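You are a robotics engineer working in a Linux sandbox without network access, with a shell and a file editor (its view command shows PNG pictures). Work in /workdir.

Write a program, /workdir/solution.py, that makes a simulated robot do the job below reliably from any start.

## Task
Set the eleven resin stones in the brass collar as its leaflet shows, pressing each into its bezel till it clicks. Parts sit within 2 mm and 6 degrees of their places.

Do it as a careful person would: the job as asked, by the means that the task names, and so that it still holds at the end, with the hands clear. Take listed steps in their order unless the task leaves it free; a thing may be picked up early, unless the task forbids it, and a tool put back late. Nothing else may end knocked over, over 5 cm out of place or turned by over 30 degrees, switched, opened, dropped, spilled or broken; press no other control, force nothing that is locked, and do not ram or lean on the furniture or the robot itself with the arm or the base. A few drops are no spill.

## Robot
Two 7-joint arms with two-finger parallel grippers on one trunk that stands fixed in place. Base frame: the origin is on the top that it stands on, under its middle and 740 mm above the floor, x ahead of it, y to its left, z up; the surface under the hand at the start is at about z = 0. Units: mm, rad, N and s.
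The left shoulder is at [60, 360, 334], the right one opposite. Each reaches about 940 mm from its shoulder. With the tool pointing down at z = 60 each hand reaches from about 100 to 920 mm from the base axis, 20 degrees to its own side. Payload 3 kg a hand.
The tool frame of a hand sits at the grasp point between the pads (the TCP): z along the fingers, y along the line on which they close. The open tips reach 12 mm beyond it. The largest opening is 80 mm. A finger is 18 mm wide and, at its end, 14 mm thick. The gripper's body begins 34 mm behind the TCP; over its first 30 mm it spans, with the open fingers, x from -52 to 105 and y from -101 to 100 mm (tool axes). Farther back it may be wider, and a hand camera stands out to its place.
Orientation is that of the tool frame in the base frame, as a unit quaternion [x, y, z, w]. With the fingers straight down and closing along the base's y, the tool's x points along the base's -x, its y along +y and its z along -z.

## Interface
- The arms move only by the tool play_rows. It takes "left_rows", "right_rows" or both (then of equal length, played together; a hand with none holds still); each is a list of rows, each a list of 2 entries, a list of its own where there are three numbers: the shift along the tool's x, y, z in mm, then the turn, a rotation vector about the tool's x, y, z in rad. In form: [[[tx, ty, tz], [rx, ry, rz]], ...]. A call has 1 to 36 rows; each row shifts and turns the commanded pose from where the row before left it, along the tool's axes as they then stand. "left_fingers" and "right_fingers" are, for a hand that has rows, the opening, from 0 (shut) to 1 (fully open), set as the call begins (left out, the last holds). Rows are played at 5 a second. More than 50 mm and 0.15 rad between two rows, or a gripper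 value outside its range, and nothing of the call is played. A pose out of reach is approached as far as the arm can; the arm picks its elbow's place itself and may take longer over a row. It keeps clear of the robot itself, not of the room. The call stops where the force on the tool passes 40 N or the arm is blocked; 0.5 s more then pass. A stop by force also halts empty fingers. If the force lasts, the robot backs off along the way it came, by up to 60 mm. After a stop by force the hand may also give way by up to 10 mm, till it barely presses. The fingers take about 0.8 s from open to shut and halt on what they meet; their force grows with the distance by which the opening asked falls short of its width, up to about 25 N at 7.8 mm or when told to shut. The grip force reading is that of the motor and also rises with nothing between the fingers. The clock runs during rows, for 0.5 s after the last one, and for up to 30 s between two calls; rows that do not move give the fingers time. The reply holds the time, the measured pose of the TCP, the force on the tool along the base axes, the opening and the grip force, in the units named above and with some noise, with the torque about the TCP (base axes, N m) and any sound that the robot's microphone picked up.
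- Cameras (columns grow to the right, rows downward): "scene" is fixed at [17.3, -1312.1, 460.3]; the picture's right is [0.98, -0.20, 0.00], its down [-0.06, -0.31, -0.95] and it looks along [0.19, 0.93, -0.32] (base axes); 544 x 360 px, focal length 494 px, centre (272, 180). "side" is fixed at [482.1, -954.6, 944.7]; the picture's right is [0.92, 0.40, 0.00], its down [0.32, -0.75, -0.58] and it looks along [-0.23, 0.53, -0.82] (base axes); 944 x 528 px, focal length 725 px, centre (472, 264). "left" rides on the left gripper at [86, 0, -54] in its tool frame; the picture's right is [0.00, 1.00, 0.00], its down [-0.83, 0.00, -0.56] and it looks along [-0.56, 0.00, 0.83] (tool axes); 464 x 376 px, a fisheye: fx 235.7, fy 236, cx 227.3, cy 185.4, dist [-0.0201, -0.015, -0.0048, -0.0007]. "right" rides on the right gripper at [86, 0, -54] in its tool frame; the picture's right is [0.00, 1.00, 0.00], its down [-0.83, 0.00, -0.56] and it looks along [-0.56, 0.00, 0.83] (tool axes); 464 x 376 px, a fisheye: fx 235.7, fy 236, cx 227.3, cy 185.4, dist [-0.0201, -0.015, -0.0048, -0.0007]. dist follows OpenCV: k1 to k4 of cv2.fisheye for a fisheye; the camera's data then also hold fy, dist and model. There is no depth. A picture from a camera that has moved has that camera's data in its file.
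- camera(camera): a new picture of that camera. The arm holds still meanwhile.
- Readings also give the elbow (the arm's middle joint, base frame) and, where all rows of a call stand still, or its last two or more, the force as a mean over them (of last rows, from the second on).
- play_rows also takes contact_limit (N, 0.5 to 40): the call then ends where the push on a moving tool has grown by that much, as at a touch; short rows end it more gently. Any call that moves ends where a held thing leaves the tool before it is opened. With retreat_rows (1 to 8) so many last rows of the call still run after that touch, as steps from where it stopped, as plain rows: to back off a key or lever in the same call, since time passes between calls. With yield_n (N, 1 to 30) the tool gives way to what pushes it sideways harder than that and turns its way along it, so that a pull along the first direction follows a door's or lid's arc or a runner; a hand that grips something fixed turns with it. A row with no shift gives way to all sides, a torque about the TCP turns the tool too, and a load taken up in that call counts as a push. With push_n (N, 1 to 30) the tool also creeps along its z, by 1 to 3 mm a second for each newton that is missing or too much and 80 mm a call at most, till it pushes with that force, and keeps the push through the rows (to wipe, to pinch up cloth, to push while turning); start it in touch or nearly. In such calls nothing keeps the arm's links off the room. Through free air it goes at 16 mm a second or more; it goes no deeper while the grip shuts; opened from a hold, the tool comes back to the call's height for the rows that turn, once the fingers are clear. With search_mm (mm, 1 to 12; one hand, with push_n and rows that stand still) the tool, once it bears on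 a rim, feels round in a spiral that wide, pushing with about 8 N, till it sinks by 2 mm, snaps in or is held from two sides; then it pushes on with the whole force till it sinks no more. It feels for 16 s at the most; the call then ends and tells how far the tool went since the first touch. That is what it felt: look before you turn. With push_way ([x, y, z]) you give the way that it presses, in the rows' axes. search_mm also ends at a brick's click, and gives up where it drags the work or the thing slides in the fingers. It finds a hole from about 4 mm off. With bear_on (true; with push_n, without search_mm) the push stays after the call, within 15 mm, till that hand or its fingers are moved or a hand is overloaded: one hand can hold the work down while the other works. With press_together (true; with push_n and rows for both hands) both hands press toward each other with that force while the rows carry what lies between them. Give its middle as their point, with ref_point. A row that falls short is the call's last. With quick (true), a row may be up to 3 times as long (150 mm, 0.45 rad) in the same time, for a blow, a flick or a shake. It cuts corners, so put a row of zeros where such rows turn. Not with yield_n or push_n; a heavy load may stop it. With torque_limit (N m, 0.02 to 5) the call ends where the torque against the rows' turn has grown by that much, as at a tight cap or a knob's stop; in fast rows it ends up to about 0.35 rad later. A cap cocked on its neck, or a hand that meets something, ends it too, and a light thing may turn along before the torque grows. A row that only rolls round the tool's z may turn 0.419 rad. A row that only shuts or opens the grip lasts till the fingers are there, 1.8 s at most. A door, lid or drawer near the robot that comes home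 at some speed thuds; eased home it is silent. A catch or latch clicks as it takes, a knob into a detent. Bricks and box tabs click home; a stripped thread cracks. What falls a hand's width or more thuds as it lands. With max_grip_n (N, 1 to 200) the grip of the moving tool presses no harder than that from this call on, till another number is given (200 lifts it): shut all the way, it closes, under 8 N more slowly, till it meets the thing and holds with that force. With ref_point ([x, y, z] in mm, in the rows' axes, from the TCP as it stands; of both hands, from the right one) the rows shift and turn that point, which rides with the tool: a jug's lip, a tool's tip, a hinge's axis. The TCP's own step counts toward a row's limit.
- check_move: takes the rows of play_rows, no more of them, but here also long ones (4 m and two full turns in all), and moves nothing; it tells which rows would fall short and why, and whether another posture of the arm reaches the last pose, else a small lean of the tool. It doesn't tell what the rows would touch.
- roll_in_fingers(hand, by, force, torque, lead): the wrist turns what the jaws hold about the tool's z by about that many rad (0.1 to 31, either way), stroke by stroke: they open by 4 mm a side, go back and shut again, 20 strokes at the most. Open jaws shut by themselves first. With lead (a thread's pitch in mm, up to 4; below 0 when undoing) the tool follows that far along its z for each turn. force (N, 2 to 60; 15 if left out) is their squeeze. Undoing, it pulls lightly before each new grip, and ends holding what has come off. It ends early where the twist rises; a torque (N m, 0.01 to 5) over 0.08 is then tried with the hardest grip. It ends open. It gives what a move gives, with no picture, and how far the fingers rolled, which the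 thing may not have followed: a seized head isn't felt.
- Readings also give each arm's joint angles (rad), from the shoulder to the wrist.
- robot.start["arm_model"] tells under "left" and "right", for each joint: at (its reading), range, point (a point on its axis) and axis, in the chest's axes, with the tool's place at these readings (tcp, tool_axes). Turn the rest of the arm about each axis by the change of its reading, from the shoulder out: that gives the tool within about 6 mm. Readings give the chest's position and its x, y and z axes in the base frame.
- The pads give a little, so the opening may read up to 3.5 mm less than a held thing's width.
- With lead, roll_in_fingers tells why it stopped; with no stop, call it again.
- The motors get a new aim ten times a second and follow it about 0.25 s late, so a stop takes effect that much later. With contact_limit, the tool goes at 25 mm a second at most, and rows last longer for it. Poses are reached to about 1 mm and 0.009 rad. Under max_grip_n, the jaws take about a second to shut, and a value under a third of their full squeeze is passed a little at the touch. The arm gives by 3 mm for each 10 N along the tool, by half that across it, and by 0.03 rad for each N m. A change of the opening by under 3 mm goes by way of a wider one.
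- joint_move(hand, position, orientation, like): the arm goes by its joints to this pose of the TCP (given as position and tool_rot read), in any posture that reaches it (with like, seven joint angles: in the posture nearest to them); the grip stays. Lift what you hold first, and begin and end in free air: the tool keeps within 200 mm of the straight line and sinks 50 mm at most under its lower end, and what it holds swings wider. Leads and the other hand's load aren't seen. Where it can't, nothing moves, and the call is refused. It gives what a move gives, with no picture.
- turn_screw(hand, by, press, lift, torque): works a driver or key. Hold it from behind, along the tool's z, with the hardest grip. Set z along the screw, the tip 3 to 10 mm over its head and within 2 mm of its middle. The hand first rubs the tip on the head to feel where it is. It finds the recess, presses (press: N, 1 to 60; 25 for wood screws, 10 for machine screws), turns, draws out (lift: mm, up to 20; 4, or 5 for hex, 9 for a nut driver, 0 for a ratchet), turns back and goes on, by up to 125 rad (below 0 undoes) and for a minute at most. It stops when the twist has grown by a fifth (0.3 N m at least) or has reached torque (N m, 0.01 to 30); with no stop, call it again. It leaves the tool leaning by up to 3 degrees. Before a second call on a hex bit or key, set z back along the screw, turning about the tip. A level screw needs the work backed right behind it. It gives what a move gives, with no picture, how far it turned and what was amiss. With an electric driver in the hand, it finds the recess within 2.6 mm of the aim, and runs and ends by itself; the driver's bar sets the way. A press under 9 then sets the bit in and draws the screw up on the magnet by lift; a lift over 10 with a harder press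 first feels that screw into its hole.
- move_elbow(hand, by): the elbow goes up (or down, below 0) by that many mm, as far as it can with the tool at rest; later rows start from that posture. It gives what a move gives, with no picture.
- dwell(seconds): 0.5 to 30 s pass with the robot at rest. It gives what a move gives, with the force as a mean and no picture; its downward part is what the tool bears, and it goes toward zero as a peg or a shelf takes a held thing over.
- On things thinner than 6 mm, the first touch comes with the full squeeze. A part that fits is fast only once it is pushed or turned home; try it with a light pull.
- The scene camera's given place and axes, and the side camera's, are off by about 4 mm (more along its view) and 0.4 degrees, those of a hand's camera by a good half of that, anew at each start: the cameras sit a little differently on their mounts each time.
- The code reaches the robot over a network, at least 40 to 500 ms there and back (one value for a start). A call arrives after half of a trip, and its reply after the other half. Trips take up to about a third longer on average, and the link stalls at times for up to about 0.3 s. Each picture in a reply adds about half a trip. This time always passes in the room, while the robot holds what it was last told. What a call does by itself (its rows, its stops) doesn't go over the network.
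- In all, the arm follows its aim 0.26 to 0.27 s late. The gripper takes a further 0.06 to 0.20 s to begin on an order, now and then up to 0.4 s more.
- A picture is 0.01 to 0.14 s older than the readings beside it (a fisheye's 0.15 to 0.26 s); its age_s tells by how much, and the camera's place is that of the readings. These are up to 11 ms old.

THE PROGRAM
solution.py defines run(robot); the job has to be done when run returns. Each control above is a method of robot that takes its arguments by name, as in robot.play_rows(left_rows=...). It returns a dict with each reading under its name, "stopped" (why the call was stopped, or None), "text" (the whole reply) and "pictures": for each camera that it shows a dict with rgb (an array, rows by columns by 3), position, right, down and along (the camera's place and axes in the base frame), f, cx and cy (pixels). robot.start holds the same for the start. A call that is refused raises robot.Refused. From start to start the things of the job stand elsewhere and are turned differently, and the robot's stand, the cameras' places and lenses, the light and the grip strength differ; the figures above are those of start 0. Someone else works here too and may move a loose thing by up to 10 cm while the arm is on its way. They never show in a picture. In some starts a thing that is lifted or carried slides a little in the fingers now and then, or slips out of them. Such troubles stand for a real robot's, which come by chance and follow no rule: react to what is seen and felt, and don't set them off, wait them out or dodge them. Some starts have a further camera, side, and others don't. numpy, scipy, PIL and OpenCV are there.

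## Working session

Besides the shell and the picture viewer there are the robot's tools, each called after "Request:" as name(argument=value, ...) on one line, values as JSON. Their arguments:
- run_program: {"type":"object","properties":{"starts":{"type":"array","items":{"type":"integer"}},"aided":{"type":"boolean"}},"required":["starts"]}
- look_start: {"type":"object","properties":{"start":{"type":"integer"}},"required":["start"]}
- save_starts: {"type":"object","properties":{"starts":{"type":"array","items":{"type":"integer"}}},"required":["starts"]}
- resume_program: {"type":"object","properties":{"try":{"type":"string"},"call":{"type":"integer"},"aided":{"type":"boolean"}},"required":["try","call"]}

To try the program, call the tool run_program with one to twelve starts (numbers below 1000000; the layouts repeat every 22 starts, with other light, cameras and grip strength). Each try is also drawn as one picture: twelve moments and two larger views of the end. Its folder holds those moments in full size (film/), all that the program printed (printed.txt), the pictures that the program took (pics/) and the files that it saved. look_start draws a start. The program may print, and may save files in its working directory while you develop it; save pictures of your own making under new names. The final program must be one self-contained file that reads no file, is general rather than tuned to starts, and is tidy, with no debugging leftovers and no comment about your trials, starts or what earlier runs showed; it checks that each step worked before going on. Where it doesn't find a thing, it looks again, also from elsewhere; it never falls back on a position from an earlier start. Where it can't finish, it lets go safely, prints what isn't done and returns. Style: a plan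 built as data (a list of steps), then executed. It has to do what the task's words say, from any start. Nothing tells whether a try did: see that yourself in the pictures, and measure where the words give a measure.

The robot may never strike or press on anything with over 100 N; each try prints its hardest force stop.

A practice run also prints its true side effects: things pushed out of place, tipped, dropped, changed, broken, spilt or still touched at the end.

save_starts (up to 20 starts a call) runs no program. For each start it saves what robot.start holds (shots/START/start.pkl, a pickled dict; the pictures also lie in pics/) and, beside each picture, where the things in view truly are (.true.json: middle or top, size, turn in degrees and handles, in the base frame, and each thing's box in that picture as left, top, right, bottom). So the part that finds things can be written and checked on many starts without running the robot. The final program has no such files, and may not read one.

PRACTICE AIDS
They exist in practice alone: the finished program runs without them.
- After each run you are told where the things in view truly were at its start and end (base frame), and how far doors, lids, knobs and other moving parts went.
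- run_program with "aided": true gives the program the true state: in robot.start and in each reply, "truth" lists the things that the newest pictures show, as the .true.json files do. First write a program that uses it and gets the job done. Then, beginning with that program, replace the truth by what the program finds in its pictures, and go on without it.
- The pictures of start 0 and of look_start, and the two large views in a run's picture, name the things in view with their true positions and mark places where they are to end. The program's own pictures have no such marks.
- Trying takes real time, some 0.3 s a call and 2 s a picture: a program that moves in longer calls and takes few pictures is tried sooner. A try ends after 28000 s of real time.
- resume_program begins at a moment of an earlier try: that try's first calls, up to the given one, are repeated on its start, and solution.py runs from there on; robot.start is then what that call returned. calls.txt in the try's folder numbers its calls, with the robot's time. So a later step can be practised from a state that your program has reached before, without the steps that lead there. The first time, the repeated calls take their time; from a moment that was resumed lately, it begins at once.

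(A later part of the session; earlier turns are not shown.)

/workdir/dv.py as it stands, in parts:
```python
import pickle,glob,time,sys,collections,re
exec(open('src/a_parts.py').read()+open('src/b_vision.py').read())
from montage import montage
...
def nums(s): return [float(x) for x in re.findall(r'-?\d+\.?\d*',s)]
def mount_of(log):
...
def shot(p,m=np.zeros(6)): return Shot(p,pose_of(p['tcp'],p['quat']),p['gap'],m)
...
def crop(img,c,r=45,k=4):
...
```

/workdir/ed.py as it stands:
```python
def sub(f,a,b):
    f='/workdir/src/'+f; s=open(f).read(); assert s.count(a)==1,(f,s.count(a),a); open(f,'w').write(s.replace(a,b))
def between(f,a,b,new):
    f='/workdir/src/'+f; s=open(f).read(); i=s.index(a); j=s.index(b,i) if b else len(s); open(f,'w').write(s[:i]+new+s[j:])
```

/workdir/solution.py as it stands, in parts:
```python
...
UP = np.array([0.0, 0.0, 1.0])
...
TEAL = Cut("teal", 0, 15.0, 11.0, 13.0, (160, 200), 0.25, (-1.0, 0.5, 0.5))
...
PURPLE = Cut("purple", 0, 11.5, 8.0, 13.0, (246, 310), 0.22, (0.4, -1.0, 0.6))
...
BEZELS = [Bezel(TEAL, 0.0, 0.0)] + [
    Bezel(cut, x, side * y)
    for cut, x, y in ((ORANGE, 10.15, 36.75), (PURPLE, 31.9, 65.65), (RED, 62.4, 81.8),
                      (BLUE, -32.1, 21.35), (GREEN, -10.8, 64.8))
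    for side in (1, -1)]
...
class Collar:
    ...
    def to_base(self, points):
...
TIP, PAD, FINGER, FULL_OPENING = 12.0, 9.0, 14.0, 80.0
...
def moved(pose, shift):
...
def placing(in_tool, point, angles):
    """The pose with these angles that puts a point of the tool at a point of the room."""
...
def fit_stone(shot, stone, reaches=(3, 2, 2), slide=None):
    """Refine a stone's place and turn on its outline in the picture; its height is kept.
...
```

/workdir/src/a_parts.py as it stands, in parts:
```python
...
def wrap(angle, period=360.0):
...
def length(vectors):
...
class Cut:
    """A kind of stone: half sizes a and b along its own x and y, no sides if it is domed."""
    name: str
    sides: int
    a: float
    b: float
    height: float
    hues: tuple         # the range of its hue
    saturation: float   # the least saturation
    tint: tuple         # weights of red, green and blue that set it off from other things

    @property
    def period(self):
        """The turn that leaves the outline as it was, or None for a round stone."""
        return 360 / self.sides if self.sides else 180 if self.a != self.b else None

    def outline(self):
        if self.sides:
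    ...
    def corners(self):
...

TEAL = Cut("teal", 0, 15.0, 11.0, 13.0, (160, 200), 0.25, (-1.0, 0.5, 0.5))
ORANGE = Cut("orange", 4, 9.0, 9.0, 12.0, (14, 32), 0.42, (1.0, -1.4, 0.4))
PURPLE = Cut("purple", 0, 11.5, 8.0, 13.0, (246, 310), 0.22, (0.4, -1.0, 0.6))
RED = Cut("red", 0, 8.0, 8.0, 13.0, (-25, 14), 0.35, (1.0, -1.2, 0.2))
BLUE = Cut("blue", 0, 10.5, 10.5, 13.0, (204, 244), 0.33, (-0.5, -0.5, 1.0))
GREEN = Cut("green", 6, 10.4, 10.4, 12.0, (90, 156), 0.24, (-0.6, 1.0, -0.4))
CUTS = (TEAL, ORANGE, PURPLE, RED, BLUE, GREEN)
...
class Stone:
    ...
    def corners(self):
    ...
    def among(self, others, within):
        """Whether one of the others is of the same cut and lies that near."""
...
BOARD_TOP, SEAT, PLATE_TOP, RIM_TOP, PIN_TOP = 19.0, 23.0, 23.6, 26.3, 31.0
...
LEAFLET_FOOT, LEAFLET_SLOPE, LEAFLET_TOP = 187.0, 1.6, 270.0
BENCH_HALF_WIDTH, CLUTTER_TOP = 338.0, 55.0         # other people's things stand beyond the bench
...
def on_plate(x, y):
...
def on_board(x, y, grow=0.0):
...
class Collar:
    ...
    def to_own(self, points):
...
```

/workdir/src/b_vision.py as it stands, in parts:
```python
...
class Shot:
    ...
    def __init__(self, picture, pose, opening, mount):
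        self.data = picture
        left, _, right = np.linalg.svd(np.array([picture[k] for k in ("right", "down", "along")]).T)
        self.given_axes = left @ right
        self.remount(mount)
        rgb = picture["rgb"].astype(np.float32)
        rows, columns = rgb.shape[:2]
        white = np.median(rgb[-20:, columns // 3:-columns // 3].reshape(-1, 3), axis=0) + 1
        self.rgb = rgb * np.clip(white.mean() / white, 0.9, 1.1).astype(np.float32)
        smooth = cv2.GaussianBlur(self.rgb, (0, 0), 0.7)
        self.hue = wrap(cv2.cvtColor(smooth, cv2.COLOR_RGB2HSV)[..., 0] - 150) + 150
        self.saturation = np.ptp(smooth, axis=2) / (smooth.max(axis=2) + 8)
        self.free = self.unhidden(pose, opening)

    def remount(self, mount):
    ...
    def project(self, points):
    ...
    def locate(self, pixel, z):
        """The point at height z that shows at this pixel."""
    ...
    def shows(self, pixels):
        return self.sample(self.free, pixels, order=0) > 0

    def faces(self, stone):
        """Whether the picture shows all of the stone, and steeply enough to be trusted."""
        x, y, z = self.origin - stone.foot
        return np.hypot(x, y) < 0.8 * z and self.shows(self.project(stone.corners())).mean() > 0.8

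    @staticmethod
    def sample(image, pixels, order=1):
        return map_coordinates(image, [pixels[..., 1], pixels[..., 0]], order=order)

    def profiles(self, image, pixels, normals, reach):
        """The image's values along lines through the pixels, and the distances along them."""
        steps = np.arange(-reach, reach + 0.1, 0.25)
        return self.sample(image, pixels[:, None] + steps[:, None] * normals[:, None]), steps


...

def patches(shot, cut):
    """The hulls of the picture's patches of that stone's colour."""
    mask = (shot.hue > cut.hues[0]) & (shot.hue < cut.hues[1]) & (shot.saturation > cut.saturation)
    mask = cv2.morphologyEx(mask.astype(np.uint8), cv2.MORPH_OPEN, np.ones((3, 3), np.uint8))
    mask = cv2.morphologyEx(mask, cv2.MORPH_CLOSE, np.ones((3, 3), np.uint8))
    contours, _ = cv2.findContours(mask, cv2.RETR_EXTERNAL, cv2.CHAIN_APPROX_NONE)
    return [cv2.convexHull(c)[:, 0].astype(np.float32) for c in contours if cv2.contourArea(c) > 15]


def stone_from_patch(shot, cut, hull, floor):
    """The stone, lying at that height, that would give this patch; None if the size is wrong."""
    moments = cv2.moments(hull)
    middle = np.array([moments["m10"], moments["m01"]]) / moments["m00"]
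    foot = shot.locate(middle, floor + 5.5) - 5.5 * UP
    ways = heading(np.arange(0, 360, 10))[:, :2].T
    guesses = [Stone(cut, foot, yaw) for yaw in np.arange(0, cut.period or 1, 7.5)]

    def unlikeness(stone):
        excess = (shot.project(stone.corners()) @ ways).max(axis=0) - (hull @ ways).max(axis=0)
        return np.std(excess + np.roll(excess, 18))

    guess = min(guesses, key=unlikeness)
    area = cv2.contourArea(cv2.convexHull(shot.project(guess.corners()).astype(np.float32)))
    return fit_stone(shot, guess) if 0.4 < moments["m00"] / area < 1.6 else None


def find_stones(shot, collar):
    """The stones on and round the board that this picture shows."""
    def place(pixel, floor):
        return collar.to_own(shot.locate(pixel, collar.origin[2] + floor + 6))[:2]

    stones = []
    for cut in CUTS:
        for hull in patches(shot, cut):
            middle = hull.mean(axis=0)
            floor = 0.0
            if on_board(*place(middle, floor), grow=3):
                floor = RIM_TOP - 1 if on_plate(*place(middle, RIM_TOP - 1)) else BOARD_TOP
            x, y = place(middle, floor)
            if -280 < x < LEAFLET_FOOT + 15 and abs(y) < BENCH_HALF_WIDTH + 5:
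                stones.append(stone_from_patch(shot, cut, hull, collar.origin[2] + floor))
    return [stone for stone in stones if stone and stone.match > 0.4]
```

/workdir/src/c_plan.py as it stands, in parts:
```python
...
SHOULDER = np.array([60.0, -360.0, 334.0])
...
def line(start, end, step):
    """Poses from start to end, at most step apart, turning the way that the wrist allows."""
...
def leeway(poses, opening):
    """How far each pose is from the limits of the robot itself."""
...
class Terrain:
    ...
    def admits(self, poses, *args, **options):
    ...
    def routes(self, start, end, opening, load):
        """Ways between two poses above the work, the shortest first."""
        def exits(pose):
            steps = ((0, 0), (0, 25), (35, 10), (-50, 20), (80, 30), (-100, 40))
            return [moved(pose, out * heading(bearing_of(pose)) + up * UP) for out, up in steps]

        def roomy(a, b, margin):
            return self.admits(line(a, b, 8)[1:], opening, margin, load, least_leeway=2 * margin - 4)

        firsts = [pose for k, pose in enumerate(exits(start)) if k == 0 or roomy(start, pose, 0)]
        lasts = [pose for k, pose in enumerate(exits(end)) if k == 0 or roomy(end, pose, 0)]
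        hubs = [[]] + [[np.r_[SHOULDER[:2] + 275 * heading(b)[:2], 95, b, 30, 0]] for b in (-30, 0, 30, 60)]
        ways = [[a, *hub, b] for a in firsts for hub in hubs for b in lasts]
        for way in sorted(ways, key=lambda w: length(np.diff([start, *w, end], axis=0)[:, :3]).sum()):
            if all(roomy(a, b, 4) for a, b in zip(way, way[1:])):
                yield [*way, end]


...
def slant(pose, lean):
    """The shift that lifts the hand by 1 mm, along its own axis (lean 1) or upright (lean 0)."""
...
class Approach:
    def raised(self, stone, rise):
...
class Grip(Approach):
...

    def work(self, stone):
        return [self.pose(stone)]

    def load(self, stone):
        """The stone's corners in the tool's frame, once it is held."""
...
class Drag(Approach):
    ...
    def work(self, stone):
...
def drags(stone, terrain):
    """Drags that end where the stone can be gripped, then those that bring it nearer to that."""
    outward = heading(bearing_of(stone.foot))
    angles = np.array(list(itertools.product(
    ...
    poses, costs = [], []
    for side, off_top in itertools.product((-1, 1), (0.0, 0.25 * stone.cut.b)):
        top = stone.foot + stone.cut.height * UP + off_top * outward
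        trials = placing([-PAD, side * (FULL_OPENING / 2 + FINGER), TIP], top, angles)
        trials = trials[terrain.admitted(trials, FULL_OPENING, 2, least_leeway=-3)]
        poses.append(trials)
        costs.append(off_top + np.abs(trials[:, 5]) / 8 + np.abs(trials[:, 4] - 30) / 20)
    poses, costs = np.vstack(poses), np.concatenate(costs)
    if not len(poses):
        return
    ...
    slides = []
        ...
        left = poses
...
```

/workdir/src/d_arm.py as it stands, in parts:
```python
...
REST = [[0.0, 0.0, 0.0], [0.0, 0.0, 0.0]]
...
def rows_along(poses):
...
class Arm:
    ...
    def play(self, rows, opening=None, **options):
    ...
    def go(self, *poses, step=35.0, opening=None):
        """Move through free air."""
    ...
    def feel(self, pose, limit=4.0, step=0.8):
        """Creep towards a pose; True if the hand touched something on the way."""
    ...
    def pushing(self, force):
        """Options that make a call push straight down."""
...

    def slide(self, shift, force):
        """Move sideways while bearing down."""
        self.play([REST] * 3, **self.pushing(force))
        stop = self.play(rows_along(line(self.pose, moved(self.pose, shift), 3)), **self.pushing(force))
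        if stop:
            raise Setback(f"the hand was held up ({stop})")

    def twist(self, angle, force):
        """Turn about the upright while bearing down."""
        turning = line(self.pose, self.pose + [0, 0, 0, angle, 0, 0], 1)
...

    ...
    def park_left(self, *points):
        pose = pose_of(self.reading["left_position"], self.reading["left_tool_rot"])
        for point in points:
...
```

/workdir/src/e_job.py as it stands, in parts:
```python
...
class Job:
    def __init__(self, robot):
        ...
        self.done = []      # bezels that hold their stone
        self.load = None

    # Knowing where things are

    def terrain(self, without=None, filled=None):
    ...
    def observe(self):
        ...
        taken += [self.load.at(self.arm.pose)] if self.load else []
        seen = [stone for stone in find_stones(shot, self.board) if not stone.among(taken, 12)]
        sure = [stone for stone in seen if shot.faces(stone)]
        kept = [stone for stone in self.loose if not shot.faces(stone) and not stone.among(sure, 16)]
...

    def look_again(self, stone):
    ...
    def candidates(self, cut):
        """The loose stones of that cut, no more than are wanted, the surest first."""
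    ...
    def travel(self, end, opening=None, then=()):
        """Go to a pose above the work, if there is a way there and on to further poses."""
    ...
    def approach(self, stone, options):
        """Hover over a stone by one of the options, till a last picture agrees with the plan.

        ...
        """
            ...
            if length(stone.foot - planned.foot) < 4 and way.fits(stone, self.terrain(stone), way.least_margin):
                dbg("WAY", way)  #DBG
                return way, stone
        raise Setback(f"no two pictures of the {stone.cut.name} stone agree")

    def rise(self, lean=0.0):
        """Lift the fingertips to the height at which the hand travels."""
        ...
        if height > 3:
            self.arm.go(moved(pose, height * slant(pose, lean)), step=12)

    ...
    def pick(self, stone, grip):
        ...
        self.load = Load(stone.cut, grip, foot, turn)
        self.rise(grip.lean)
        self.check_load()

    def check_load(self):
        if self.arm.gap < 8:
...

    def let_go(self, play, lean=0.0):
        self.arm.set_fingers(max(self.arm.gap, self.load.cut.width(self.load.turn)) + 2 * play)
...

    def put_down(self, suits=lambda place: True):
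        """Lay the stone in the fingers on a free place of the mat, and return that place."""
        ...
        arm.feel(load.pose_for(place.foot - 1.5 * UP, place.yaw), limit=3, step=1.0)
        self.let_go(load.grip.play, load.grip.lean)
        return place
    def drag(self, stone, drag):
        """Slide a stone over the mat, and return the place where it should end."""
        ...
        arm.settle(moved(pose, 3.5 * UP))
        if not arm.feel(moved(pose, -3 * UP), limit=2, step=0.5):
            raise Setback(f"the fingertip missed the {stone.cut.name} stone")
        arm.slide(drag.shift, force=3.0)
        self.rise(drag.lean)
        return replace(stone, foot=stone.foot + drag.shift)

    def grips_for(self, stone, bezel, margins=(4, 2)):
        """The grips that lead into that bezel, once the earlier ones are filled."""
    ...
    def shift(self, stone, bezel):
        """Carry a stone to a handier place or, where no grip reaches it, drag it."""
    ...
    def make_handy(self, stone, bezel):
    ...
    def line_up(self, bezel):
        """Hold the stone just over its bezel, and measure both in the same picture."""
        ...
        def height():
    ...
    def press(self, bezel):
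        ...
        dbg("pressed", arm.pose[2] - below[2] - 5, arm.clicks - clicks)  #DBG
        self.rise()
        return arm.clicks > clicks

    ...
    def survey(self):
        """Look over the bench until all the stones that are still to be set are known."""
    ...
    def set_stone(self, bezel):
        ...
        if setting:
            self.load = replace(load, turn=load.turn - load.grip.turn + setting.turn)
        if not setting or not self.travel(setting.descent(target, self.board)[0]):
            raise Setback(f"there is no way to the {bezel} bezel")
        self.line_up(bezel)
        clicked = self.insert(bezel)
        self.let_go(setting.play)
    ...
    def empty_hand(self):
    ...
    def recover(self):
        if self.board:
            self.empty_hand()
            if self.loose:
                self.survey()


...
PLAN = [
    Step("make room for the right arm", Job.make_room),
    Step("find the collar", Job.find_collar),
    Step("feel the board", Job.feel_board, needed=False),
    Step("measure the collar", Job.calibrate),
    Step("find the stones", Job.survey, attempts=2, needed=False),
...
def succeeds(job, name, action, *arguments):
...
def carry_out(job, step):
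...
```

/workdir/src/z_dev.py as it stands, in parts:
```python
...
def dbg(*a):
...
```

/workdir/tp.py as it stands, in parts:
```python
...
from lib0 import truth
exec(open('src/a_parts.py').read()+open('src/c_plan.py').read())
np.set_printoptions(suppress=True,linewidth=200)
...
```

Request:
resume_program(try="016_start34", call=67, aided=true)

```text
start 34: the program ran to its end; ended at 386 s after 101 calls; force stops 3, the hardest at 40 N; side effects: none; picture: runs/020_start34/film.png
truly, at the start (base frame, mm): oval teal stone middle [178.0, -612.0, 6.0], turned -9.0 degrees; square orange stone middle [177.0, -351.0, 6.0], turned -55.0 degrees; square orange stone middle [216.0, -497.0, 6.0], turned -163.0 degrees; oval purple stone middle [348.0, -559.0, 6.0], turned -60.0 degrees; oval purple stone middle [116.0, -207.0, 6.0], turned -154.0 degrees; round red stone middle [159.0, -537.0, 6.0], turned -73.0 degrees; round red stone middle [470.0, -174.0, 6.0], turned -110.0 degrees; round blue stone middle [319.0, -204.0, 6.0], turned -87.0 degrees; round blue stone middle [305.0, -657.0, 6.0], turned -100.0 degrees; six-sided green stone middle [363.0, -240.0, 6.0], turned -76.0 degrees; six-sided green stone middle [278.0, -172.0, 6.0], turned -18.0 degrees; vial stopper middle [95.0, -814.0, 9.0], turned 90.0 degrees; orange bead vial middle [170.0, -785.0, 23.0], turned -90.0 degrees; green bead vial middle [170.0, -845.0, 23.0], turned -90.0 degrees; vial stopper middle [95.0, -870.0, 9.0], turned 90.0 degrees; blue thread spool middle [475.0, 90.0, 18.0], turned -90.0 degrees
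truly, at the end (base frame, mm): oval teal stone middle [178.0, -612.0, 6.0], turned -9.0 degrees; square orange stone middle [179.0, -347.0, 6.0], turned -55.0 degrees; square orange stone middle [208.0, -484.0, 6.0], turned -163.0 degrees; oval purple stone middle [348.0, -559.0, 6.0], turned -60.0 degrees; oval purple stone middle [116.0, -207.0, 6.0], turned -154.0 degrees; round red stone middle [159.0, -537.0, 6.0], turned -73.0 degrees; round red stone middle [470.0, -174.0, 6.0], turned -110.0 degrees; round blue stone middle [319.0, -204.0, 6.0], turned -87.0 degrees; round blue stone middle [305.0, -657.0, 6.0], turned -100.0 degrees; six-sided green stone middle [363.0, -240.0, 6.0], turned -76.0 degrees; six-sided green stone middle [278.0, -172.0, 6.0], turned -18.0 degrees; brass collar middle [358.0, -390.0, 23.0], turned -90.0 degrees; comb bar middle [365.0, -50.0, 10.0], turned -90.0 degrees; loom cheek middle [206.0, -14.0, 26.0], turned -94.0 degrees; loom cheek middle [264.0, -14.0, 26.0], turned -86.0 degrees; loom leaflet middle [614.0, 205.0, 133.0], turned -90.0 degrees
True 6 1.5 42/5 -38/5 36/4 -37/6 39/6 -40/5 38/4 -38/6 38/5 -39/4 38/5 -38/5 38/4 -39/5 slip [1.1 0.3]
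False 7 3 11/-0STOP 28/4 -39/9 10/3STOP 15/1STOP -27/5 40/3 -39/6 39/8 -40/10 40/5 -40/5 39/8 -40/10 slip [-2.4 -1.7]
False 7 1.5 42/10 -40/2 39/5 -41/6 40/4 -38/6 37/5 -37/5 37/4 -40/9 39/5 -37/6 37/4 -36/5 slip [-0.8 -1.1]
```

```bash
cd /workdir && grep -h "^inspect" runs/016_start37/log.txt runs/016_start41/log.txt | cut -c1-90; python3 - <<'E'
import pickle
for s in (37,41):
    P=pickle.load(open(f'runs/016_start{s}/pics.pkl','rb'))
    print([(t['name'][:10],t['centre'],t['yaw']) for t in P[-1]['truth'] if 'oval' in t['name'] or 'collar' in t['name']])
print(P[-1]['truth'][0])
E
```

```text
inspect middle teal [ 0.  -0.2  0. ] 2.27 1.00
inspect left orange [-0.3  0.5  0. ] 0.65 0.75
inspect right orange [-0.1 -0.5  0. ] -1.43 0.96
inspect left purple [0.1 1.  0. ] -8.11 0.88
inspect right purple [ 0.2 -1.6  0. ] 3.51 0.73
inspect left red [0.9 1.2 0. ] -2.51 0.98
inspect right red [ 0.4 -1.7  0. ] -2.44 0.71
inspect left blue [-0.8  0.2  0. ] -3.17 0.92
inspect right blue [-0.7 -0.3  0. ] 2.37 0.98
inspect left green [-0.9  0.9  0. ] -0.44 0.79
inspect right green [-0.5 -1.1  0. ] -0.23 0.83
inspect middle teal [-0.2 -0.   0. ] -1.20 0.92
inspect left orange [0.1 1.  0. ] -0.12 0.88
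inspect right orange [ 0.1 -0.2  0. ] 0.44 0.73
inspect left purple [0.4 1.4 0. ] 0.61 0.73
inspect right purple [ 0.2 -1.5  0. ] 1.38 0.75
inspect left red [0.6 1.4 0. ] 22.98 0.83
inspect right red [ 0.7 -1.9  0. ] 1.82 0.79
inspect left blue [ 0.6 -0.4  0. ] 6.54 0.52
inspect right blue [-0.9 -0.3  0. ] 0.03 0.94
inspect left green [-0.5  1.   0. ] -3.42 0.71
inspect right green [-0.4 -0.9  0. ] -0.45 0.98
[('oval teal ', [300.0, -389.0, 30.0], 91.0), ('oval purpl', [331.0, -455.0, 30.0], -88.0), ('oval purpl', [333.0, -324.0, 30.0], 80.0), ('brass coll', [357.0, -390.0, 23.0], -91.0), ('collar lea', [583.0, -419.0, 133.0], -89.0)]
[('oval teal ', [300.0, -191.0, 30.0], -90.0), ('oval purpl', [333.0, -256.0, 30.0], -90.0), ('oval purpl', [332.0, -125.0, 30.0], -91.0), ('brass coll', [357.0, -190.0, 23.0], -90.0), ('collar lea', [602.0, -175.0, 133.0], -87.0)]
{'name': 'oval teal stone', 'centre': [300.0, -191.0, 30.0], 'size': [22.0, 30.0, 13.0], 'yaw': -90.0, 'tilt': 0, 'foot_top_z': [23.0, 36.0]}
```

```bash
cd /workdir && cat > bench.py <<'E'
exec(open('dv.py').read())
def collar_of(log):
    m=re.search(r'^calibrated (.*)',log,re.M); n=nums(m.group(1)); return Collar(np.array(n[:3]),n[3])
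def items(pattern):
    for d in sorted(sum((glob.glob('runs/'+a+'_*') for a in pattern),[])):
        try: pics,log=load(d); col=collar_of(log)
        except Exception: continue
        m=mount_of(log)
        for k,p in enumerate(pics):
            if k>=6 and p.get('truth'): yield d,k,shot(p,m),col,p
def truth_stones(p,col):
    out=[]
    for t in p['truth']:
        if t['name'].endswith('stone'):
            cut=[c for c in CUTS if c.name in t['name']][0]
            s=Stone(cut,np.array([*t['centre'][:2],t['foot_top_z'][0]+col.origin[2]]),t['yaw']+(90 if cut.name in('teal','purple','green') else 0)); s.tilt=t['tilt']; out.append(s)
    return out
if __name__=='__main__':
    n=collections.Counter(); t0=time.time()
    for d,k,s,col,p in items(sys.argv[1:]):
        T=truth_stones(p,col); F=find_stones(s,col)
        for t in T:
            if t.foot[2]<5 and s.faces(t):
                n[t.cut.name]+=1
                if not t.among(F,6): n['miss '+t.cut.name]+=1; print('miss',d[5:],k,t.cut.name,t.foot)
        for f in F:
            if not f.among(T,14): n['false '+f.cut.name]+=1; print('false',d[5:],k,f.cut.name,f.foot,col.to_own(f.foot)[:2],round(f.match,2),s.faces(f))
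            if sum(g.among([f],12) for g in F)>1: n['double']+=1
    print(sorted(n.items()),time.time()-t0)
E
OMP_NUM_THREADS=1 python3 bench.py 016 013 | tail -50
```

```text
miss 016_start28 9 orange [ 147.  -230.     1.3]
miss 016_start28 13 orange [ 147.  -230.     1.3]
miss 016_start28 17 orange [ 147.  -230.     1.3]
miss 016_start28 21 orange [ 147.  -230.     1.3]
miss 016_start28 37 orange [ 147.  -230.     1.3]
false 016_start28 39 blue [ 396.62 -207.89    1.3 ] [ 97.22 182.06] 0.81 False
miss 016_start28 43 orange [ 147.  -230.     1.3]
miss 016_start28 47 orange [ 147.  -230.     1.3]
miss 016_start28 51 orange [ 147.  -230.     1.3]
miss 016_start28 55 orange [ 147.  -230.     1.3]
miss 016_start28 59 orange [ 147.  -230.     1.3]
miss 016_start28 63 orange [ 147.  -230.     1.3]
miss 016_start28 67 orange [ 147.  -230.     1.3]
miss 016_start30 8 blue [ 185.  -333.     1.3]
false 016_start30 29 blue [ 383.12 -183.99    1.3 ] [ 81.03 206.83] 0.75 False
miss 016_start34 15 orange [ 209.  -487.     1.3]
false 016_start37 19 blue [ 418.52 -180.91    1.5 ] [118.53 208.13] 0.77 False
miss 016_start41 6 red [ 107. -257.    1.]
false 016_start41 20 red [ 408.63 -406.6     1.  ] [ 108.48 -215.63] 0.73 False
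false 016_start41 64 blue [ 226.09 -199.33    1.  ] [-74.21  -8.48] 0.92 False
[('blue', 181), ('false blue', 4), ('false red', 1), ('green', 149), ('miss blue', 1), ('miss orange', 13), ('miss red', 1), ('orange', 177), ('purple', 157), ('red', 181), ('teal', 33)] 111.81862735748291
```

```bash
cd /workdir && cat > /tmp/v1.py <<'E'
exec(open('dv.py').read())
out=[]
for d,k,pt in (('28',39,(396.6,-207.9,7)),('30',8,(185,-333,7)),('30',29,(383,-184,7)),('34',15,(209,-487,7)),('37',19,(418.5,-181,7)),('41',6,(107,-257,7)),('41',20,(408.6,-406.6,7)),('41',64,(226,-199,7))):
    pics,log=load('runs/016_start'+d); s=shot(pics[k],mount_of(log))
    c=crop(pics[k]['rgb']*1.3,s.project(np.array(pt,float)),45,3).copy(); cv2.putText(c,f"{d} p{k}",(3,14),0,0.5,(255,255,255),1); out.append(c)
cv2.imwrite('v/a.png',np.vstack([np.hstack(out[i:i+4]) for i in range(0,len(out),4)]))
E
python3 /tmp/v1.py
```

```text
(no output)
```

View /workdir/v/a.png

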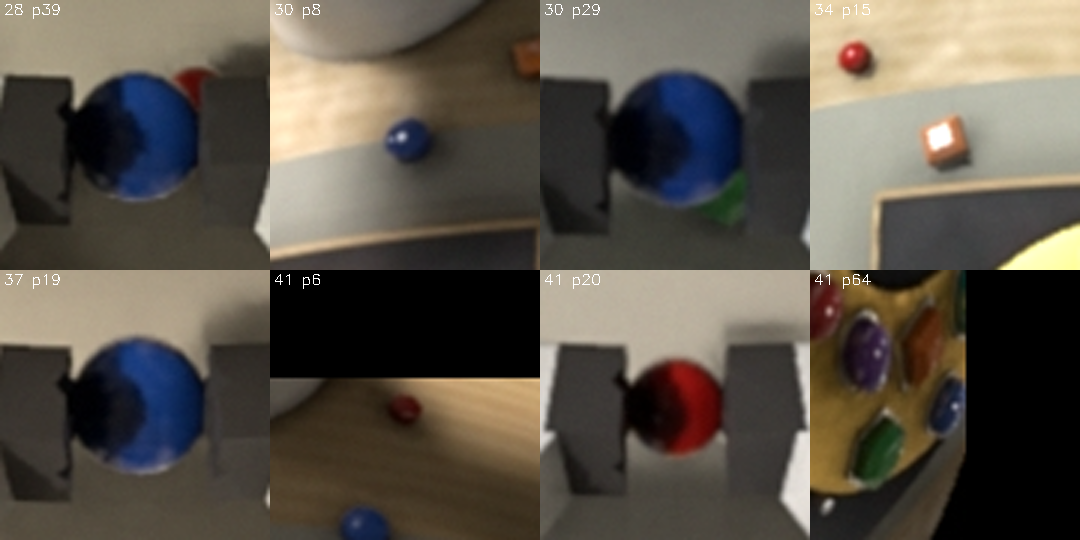

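```bash
cd /workdir && cat > /tmp/v2.py <<'E'
import sys; sys.argv=['x']
__name__='b'
exec(open('bench.py').read())
R=collections.defaultdict(list)
for d,k,s,col,p in items(['016','013']):
    if k>14 and k%3: continue
    T=truth_stones(p,col); sm=cv2.GaussianBlur(s.rgb,(0,0),0.7)
    for t in T:
        if t.foot[2]<5 and s.faces(t):
            share=sm@np.array(t.cut.tint,np.float32)/(sm.sum(axis=2)+15)
            m=np.zeros(share.shape,np.uint8); cv2.fillConvexPoly(m,cv2.convexHull(s.project(t.corners()).astype(np.int32)),1)
            ins=cv2.erode(m,np.ones((5,5),np.uint8))>0; ring=(cv2.dilate(m,np.ones((31,31),np.uint8))>0)&~(cv2.dilate(m,np.ones((11,11),np.uint8))>0)
            if ins.sum()>10: R[t.cut.name].append((np.percentile(share[ins],25),np.median(share[ins]),np.percentile(share[ring],97),np.median(s.saturation[ins])))
for n,v in R.items():
    v=np.array(v); print(n,len(v),'q25',np.percentile(v[:,0],[0,5,50]),'med',np.percentile(v[:,1],[0,5,50]),'ring',np.percentile(v[:,2],[50,95,100]),'sat',np.percentile(v[:,3],[0,5,50]))
E
OMP_NUM_THREADS=1 python3 /tmp/v2.py
```

```text
teal 22 q25 [0.17 0.17 0.24] med [0.23 0.24 0.3 ] ring [-0.01 -0.    0.01] sat [0.54 0.57 0.68]
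orange 94 q25 [0.03 0.11 0.16] med [0.07 0.13 0.17] ring [0.02 0.05 0.09] sat [0.31 0.6  0.75]
purple 86 q25 [0.08 0.11 0.16] med [0.13 0.15 0.19] ring [-0.01  0.01  0.01] sat [0.36 0.41 0.51]
red 97 q25 [0.17 0.19 0.31] med [0.26 0.32 0.39] ring [0.03 0.05 0.06] sat [0.54 0.59 0.67]
blue 93 q25 [0.1  0.15 0.21] med [0.17 0.21 0.28] ring [-0.02  0.    0.04] sat [0.41 0.49 0.59]
green 76 q25 [0.13 0.15 0.23] med [0.16 0.19 0.27] ring [0.01 0.02 0.03] sat [0.39 0.41 0.52]
```

```bash
cd /workdir && python3 - <<'E'
from ed import *
sub('a_parts.py','''    saturation: float   # the least saturation
''','')
for a,b in (('(160, 200), 0.25,','(160, 200),'),('(14, 32), 0.42,','(14, 34),'),('(246, 310), 0.22,','(246, 310),'),('(-25, 14), 0.35,','(-25, 14),'),('(204, 244), 0.33,','(204, 244),'),('(90, 156), 0.24,','(90, 156),')): sub('a_parts.py',a,b)
sub('b_vision.py','''        self.saturation = np.ptp(smooth, axis=2) / (smooth.max(axis=2) + 8)
''','''        self.saturation = np.ptp(smooth, axis=2) / (smooth.max(axis=2) + 8)
        self.shares = smooth / (smooth.sum(axis=2, keepdims=True) + 15)
''')
between('b_vision.py','def patches(','def stone_from_patch','''def patches(shot, cut):
    """The hulls of the picture's patches of that stone's colour."""
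    mask = (shot.hue > cut.hues[0]) & (shot.hue < cut.hues[1]) & (shot.shares @ cut.tint > 0.08)
    mask = mask.astype(np.uint8)
    for operation in (cv2.MORPH_CLOSE, cv2.MORPH_OPEN):
        mask = cv2.morphologyEx(mask, operation, np.ones((3, 3), np.uint8))
    contours, _ = cv2.findContours(mask, cv2.RETR_EXTERNAL, cv2.CHAIN_APPROX_NONE)
    return [cv2.convexHull(c)[:, 0].astype(np.float32) for c in contours if cv2.contourArea(c) > 15]


''')
between('b_vision.py','def find_stones(',None,'''def find_stones(shot, collar, known=()):
    """The stones on and round the board that this picture shows, other than the known ones."""
    def place(pixel, floor):
        return collar.to_own(shot.locate(pixel, collar.origin[2] + floor + 6))[:2]

    stones = []
    for cut in CUTS:
        for hull in patches(shot, cut):
            middle = hull.mean(axis=0)
            if any(stone.cut is cut and shot.covers(stone, middle) for stone in known):
                continue
            floor = 0.0
            if on_board(*place(middle, floor), grow=3):
                floor = RIM_TOP - 1 if on_plate(*place(middle, RIM_TOP - 1)) else BOARD_TOP
            x, y = place(middle, floor)
            if -280 < x < LEAFLET_FOOT + 15 and abs(y) < BENCH_HALF_WIDTH + 5:
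                stones.append(stone_from_patch(shot, cut, hull, collar.origin[2] + floor))
    return [stone for stone in stones if stone and stone.match > 0.4]
''')
sub('b_vision.py','''    @staticmethod
    def sample(''','''    def covers(self, stone, pixel):
        """Whether the stone shows at or next to that pixel."""
        hull = cv2.convexHull(self.project(stone.corners()).astype(np.float32))
        return cv2.pointPolygonTest(hull, pixel.tolist(), True) > -3

    @staticmethod
    def sample(''')
sub('e_job.py','''        seen = [stone for stone in find_stones(shot, self.board) if not stone.among(taken, 12)]
''','''        seen = find_stones(shot, self.board, taken)
''')
E
sed -i 's/F=find_stones(s,col)/F=find_stones(s,col,[t for t in T if t.foot[2]>22])/' bench.py; OMP_NUM_THREADS=1 python3 bench.py 016 013 | tail -50
```

```text
miss 016_start28 9 orange [ 147.  -230.     1.3]
miss 016_start28 17 orange [ 147.  -230.     1.3]
miss 016_start28 43 orange [ 147.  -230.     1.3]
miss 016_start28 47 orange [ 147.  -230.     1.3]
miss 016_start28 55 orange [ 147.  -230.     1.3]
miss 016_start28 59 orange [ 147.  -230.     1.3]
miss 016_start28 63 orange [ 147.  -230.     1.3]
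miss 016_start28 67 orange [ 147.  -230.     1.3]
miss 016_start41 6 red [ 107. -257.    1.]
[('blue', 181), ('green', 149), ('miss orange', 8), ('miss red', 1), ('orange', 177), ('purple', 157), ('red', 181), ('teal', 33)] 93.67705011367798
```

```bash
cd /workdir && cat > /tmp/v1.py <<'E'
exec(open('dv.py').read())
out=[]
pics,log=load('runs/016_start28')
for k in (9,17,43):
    s=shot(pics[k],mount_of(log)); px=s.project(np.array([144.3,-230,7]))
    sh=s.shares@ORANGE.tint
    out.append(crop(pics[k]['rgb']*3.0,px,45,3)); out.append(crop(np.dstack([sh*1200,(sh>0.08)*200,(s.hue<34)*100]),px,45,3))
    for h in patches(s,ORANGE):
        if length(h.mean(0)-px)<30:
            st=stone_from_patch(s,ORANGE,h,1.3); print(k,cv2.contourArea(h),st and (st.foot,st.yaw,st.match))
cv2.imwrite('v/a.png',np.vstack([np.hstack(out[0::2]),np.hstack(out[1::2])]))
E
python3 /tmp/v1.py
```

```text
9 1255.5 None
17 1276.5 None
43 1336.0 None
```

View /workdir/v/a.png

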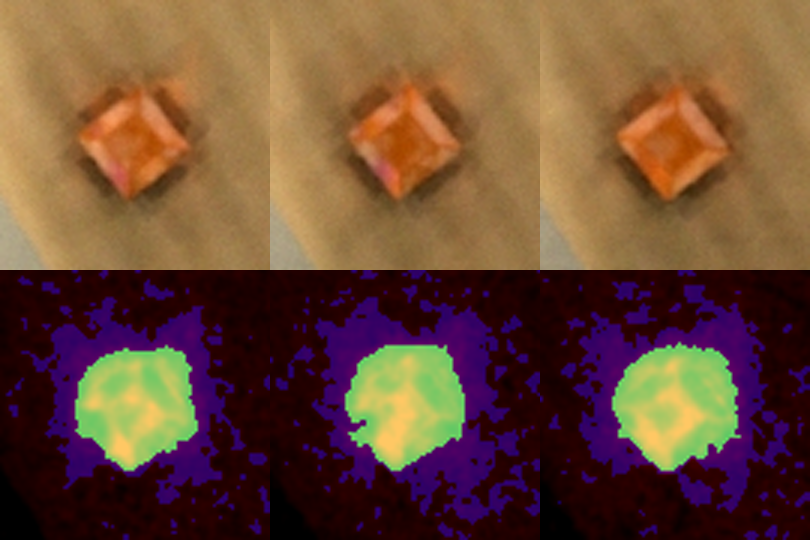

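```bash
cd /workdir && python3 - <<'E'
from ed import *
between('b_vision.py','def patches(','def stone_from_patch','''def patches(shot, cut):
    """The hulls of the picture's patches of that stone's colour, at a weak and a strong level."""
    tinge = (shot.shares @ cut.tint) * (shot.hue > cut.hues[0]) * (shot.hue < cut.hues[1])
    for level in (0.08, 0.125):
        mask = (tinge > level).astype(np.uint8)
        for operation in (cv2.MORPH_CLOSE, cv2.MORPH_OPEN):
            mask = cv2.morphologyEx(mask, operation, np.ones((3, 3), np.uint8))
        contours, _ = cv2.findContours(mask, cv2.RETR_EXTERNAL, cv2.CHAIN_APPROX_NONE)
        yield from (cv2.convexHull(c)[:, 0].astype(np.float32) for c in contours if cv2.contourArea(c) > 15)


''')
between('b_vision.py','    stones = []\n    for cut in CUTS:',None,'''    stones = []
    for cut in CUTS:
        for hull in patches(shot, cut):
            middle = hull.mean(axis=0)
            settled = [*known, *(stone for stone in stones if stone.match > 0.85)]
            if any(stone.cut is cut and shot.covers(stone, middle) for stone in settled):
                continue
            floor = 0.0
            if on_board(*place(middle, floor), grow=3):
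                floor = RIM_TOP - 1 if on_plate(*place(middle, RIM_TOP - 1)) else BOARD_TOP
            x, y = place(middle, floor)
            if -280 < x < LEAFLET_FOOT + 15 and abs(y) < BENCH_HALF_WIDTH + 5:
                stone = stone_from_patch(shot, cut, hull, collar.origin[2] + floor)
                stones += [stone] if stone and stone.match > 0.4 else []
    stones.sort(key=lambda stone: -stone.match)
    return [stone for k, stone in enumerate(stones) if not stone.among(stones[:k], 12)]
''')
E
python3 - <<'E'
s=open('/workdir/bench.py').read()
s=s.replace("        for f in F:\n","        for f in F:\n            for t in T:\n                if t.foot[2]<5 and t.among([f],6) and s.faces(t) and length(s.origin-t.foot)<175:\n                    E[t.cut.name].append((*(f.foot-t.foot-[1,1,0]*np.mean([g.foot-u.foot for g in [f] for u in [t]],0)*0)[:2],wrap(f.yaw-t.yaw,t.cut.period or 1e-3),f.match))\n")
s=s.replace("n=collections.Counter();","n=collections.Counter(); E=collections.defaultdict(list);")
s+="    for c,v in E.items():\n        v=np.array(v); print(c,len(v),'yaw',np.percentile(abs(v[:,2]),[50,90,100]),'match',np.percentile(v[:,3],[0,10,50]))\n"
open('/workdir/bench.py','w').write(s)
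E
OMP_NUM_THREADS=1 python3 bench.py 016 013 | tail -50
```

```text
miss 016_start28 47 orange [ 147.  -230.     1.3]
miss 016_start28 59 orange [ 147.  -230.     1.3]
miss 016_start41 6 red [ 107. -257.    1.]
[('blue', 181), ('green', 149), ('miss orange', 2), ('miss red', 1), ('orange', 177), ('purple', 157), ('red', 181), ('teal', 33)] 101.11902523040771
teal 13 yaw [0.87 2.03 2.15] match [0.85 0.9  0.98]
orange 60 yaw [0.43 2.05 9.32] match [0.44 0.56 0.85]
purple 42 yaw [1.43 5.72 7.82] match [0.69 0.77 0.95]
blue 55 yaw [0. 0. 0.] match [0.62 0.67 0.85]
red 62 yaw [0. 0. 0.] match [0.62 0.69 0.85]
green 50 yaw [0.65 1.59 3.33] match [0.58 0.62 0.83]
```

```bash
cd /workdir && python3 - <<'E'
from ed import *
# --- observe: second chance for known stones
sub('e_job.py','''        seen = find_stones(shot, self.board, taken)
''','''        seen = find_stones(shot, self.board, taken)
        missed = [fit_stone(shot, s, (4, 3, 2)) for s in self.loose if shot.faces(s) and not s.among(seen, 16)]
        seen += [stone for stone in missed if stone.match > 0.6]
''')
# --- drags
sub('c_plan.py','''    def work(self, stone):
        return [self.pose(stone), moved(self.pose(stone), self.shift)]
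''','''    def work(self, stone):
        return [moved(self.pose(stone), shift - 2 * UP) for shift in (0, self.shift)]
''')
sub('c_plan.py','''    for side, off_top in itertools.product((-1, 1), (0.0, 0.25 * stone.cut.b)):
        top = stone.foot + stone.cut.height * UP + off_top * outward
        trials = placing([-PAD, side * (FULL_OPENING / 2 + FINGER), TIP], top, angles)
''','''    for side, (inset, off_top) in itertools.product((-1, 1), ((3, 0), (0, 0), (0, 0.25 * stone.cut.b))):
        top = stone.foot + stone.cut.height * UP + off_top * outward
        trials = placing([-PAD, side * (FULL_OPENING / 2 + FINGER - inset), TIP], top, angles)
''')
sub('c_plan.py','costs.append(off_top + np.abs','costs.append(off_top - inset + np.abs')
sub('e_job.py','''        if not arm.feel(moved(pose, -3 * UP), limit=2, step=0.5):''','''        if not arm.feel(moved(pose, -6 * UP), limit=2, step=0.5):''')
sub('e_job.py','arm.slide(drag.shift, force=3.0)','arm.slide(drag.shift, force=6.0)')
between('d_arm.py','    def slide(','    def twist(','''    def slide(self, shift, force):
        """Move slowly sideways while bearing down, for as long as the hand keeps its height."""
        self.play([REST] * 4, **self.pushing(force))
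        for pose in line(self.pose, moved(self.pose, shift), 20)[1:]:
            rows = rows_along(line(self.pose, np.r_[pose[:2], self.pose[2], pose[3:]], 1.3))
            if self.play(rows, **self.pushing(force)) or self.pose[2] < pose[2] - 2:
                return

''')
# --- routes out of a tight pose
between('c_plan.py','        def roomy(a, b, margin):','        hubs = ','''        def roomy(a, b, margin, least_leeway):
            return self.admits(line(a, b, 8)[1:], opening, margin, load, least_leeway=least_leeway)

        def gates(pose):
            least = min(leeway(pose[None], opening)[0] - 2, -4)
            return [pose] + [gate for gate in exits(pose) if roomy(pose, gate, 0, least)]

        firsts, lasts = gates(start), gates(end)
''')
sub('c_plan.py','steps = ((0, 0), (0, 25), (35, 10), (-50, 20), (80, 30), (-100, 40))','steps = ((0, 25), (35, 10), (-50, 20), (60, 0), (80, 30), (-100, 40))')
sub('c_plan.py','if all(roomy(a, b, 4) for a, b in zip(way, way[1:])):','if all(roomy(a, b, 4, 4) for a, b in zip(way, way[1:])):')
# --- lean as state
sub('e_job.py','''        self.load = None

    # Knowing''','''        self.load = None
        self.lean = 0.0     # of the way by which the hand last went down

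    # Knowing''')
sub('e_job.py','''                dbg("WAY", way)  #DBG
''','''                dbg("WAY", way)  #DBG
                self.lean = way.lean
''')
sub('e_job.py','def rise(self, lean=0.0):','def rise(self):')
sub('e_job.py','height * slant(pose, lean)), step=12)','height * slant(pose, self.lean)), step=12)')
sub('e_job.py','        self.rise(grip.lean)\n','        self.rise()\n')
sub('e_job.py','def let_go(self, play, lean=0.0):','def let_go(self, play):')
sub('e_job.py','''        self.load = None
        self.rise(lean)''','''        self.load = None
        self.rise()''')
sub('e_job.py','''        self.check_load()
        arm.go(load.grip.raised(place, 10), step=15)''','''        self.check_load()
        self.lean = load.grip.lean
        arm.go(load.grip.raised(place, 10), step=15)''')
sub('e_job.py','self.let_go(load.grip.play, load.grip.lean)','self.let_go(load.grip.play)')
sub('e_job.py','        self.rise(drag.lean)\n','        self.rise()\n')
sub('e_job.py','self.load = replace(load, turn=load.turn - load.grip.turn + setting.turn)','''self.load = replace(load, grip=replace(load.grip, turn=setting.turn),
                                turn=load.turn - load.grip.turn + setting.turn)''')
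sub('e_job.py','''        self.line_up(bezel)
''','''        self.lean = setting.lean
        self.line_up(bezel)
''')
sub('e_job.py','''            self.empty_hand()
            if self.loose:
                self.survey()
''','''            self.empty_hand()
            self.survey()
''')
E
cat > exp2.py <<'E'


def run(robot):
    job = Job(robot); arm = job.arm
    for step in PLAN[:5]:
        carry_out(job, step)
    rng = np.random.default_rng(int(abs(robot.start["left_position"][0]) * 10))
    for cut, bezel, n in ((PURPLE, BEZELS[3], 5), (TEAL, BEZELS[0], 2)):
        stone = max(job.candidates(cut), key=lambda s: length(s.foot[:2] - SHOULDER[:2]))
        for k in range(n):
            try:
                stone = job.make_handy(stone, bezel)
                grip, stone = job.approach(stone, lambda stone: job.grips_for(stone, bezel))
                if not grip:
                    stone = job.shift(stone, bezel); continue
                stone.yaw += rng.uniform(-7, 7)
                job.pick(stone, grip)
                def snap(tag):
                    arm.shot(); dbg("HELD", tag, cut.name, len(_PICS) - 1, *job.load.foot, job.load.turn)
                snap("lift")
                side = 1 if job.board.to_own(stone.foot)[1] > 0 else -1
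                for tag, spot, yaw in (("mat", (20, side * 190, 55), 0), ("high", (20, side * 190, 150), 0), ("neck", (35, 0, 70), 0), ("turned", (20, side * 190, 55), side * 70), ("other", (20, -side * 190, 55), 0)):
                    if job.travel(placing(job.load.foot, job.board.to_base(spot), (yaw, grip.pitch, 0))):
                        snap(tag)
                stone = job.look_again(job.put_down())
            except Setback as e:
                dbg("SETBACK", e); print(e); succeeds(job, "recover", Job.recover)
                if not job.candidates(cut): break
                stone = max(job.candidates(cut), key=lambda s: length(s.foot[:2] - SHOULDER[:2]))
E
cat src/[a-d]_*.py > /tmp/x.py; python3 - <<'E'
s=open('/workdir/src/e_job.py').read()
open('/workdir/solution.py','w').write(open('/tmp/x.py').read()+s+open('/workdir/exp2.py').read()+open('/workdir/src/z_dev.py').read())
E
cat > mkexp.sh <<'E'
#!/bin/bash
cd /workdir; cat src/[a-e]_*.py exp2.py src/z_dev.py > solution.py; python -c "import solution"
E
chmod +x mkexp.sh; ./mkexp.sh
```

```text
(no output)
```

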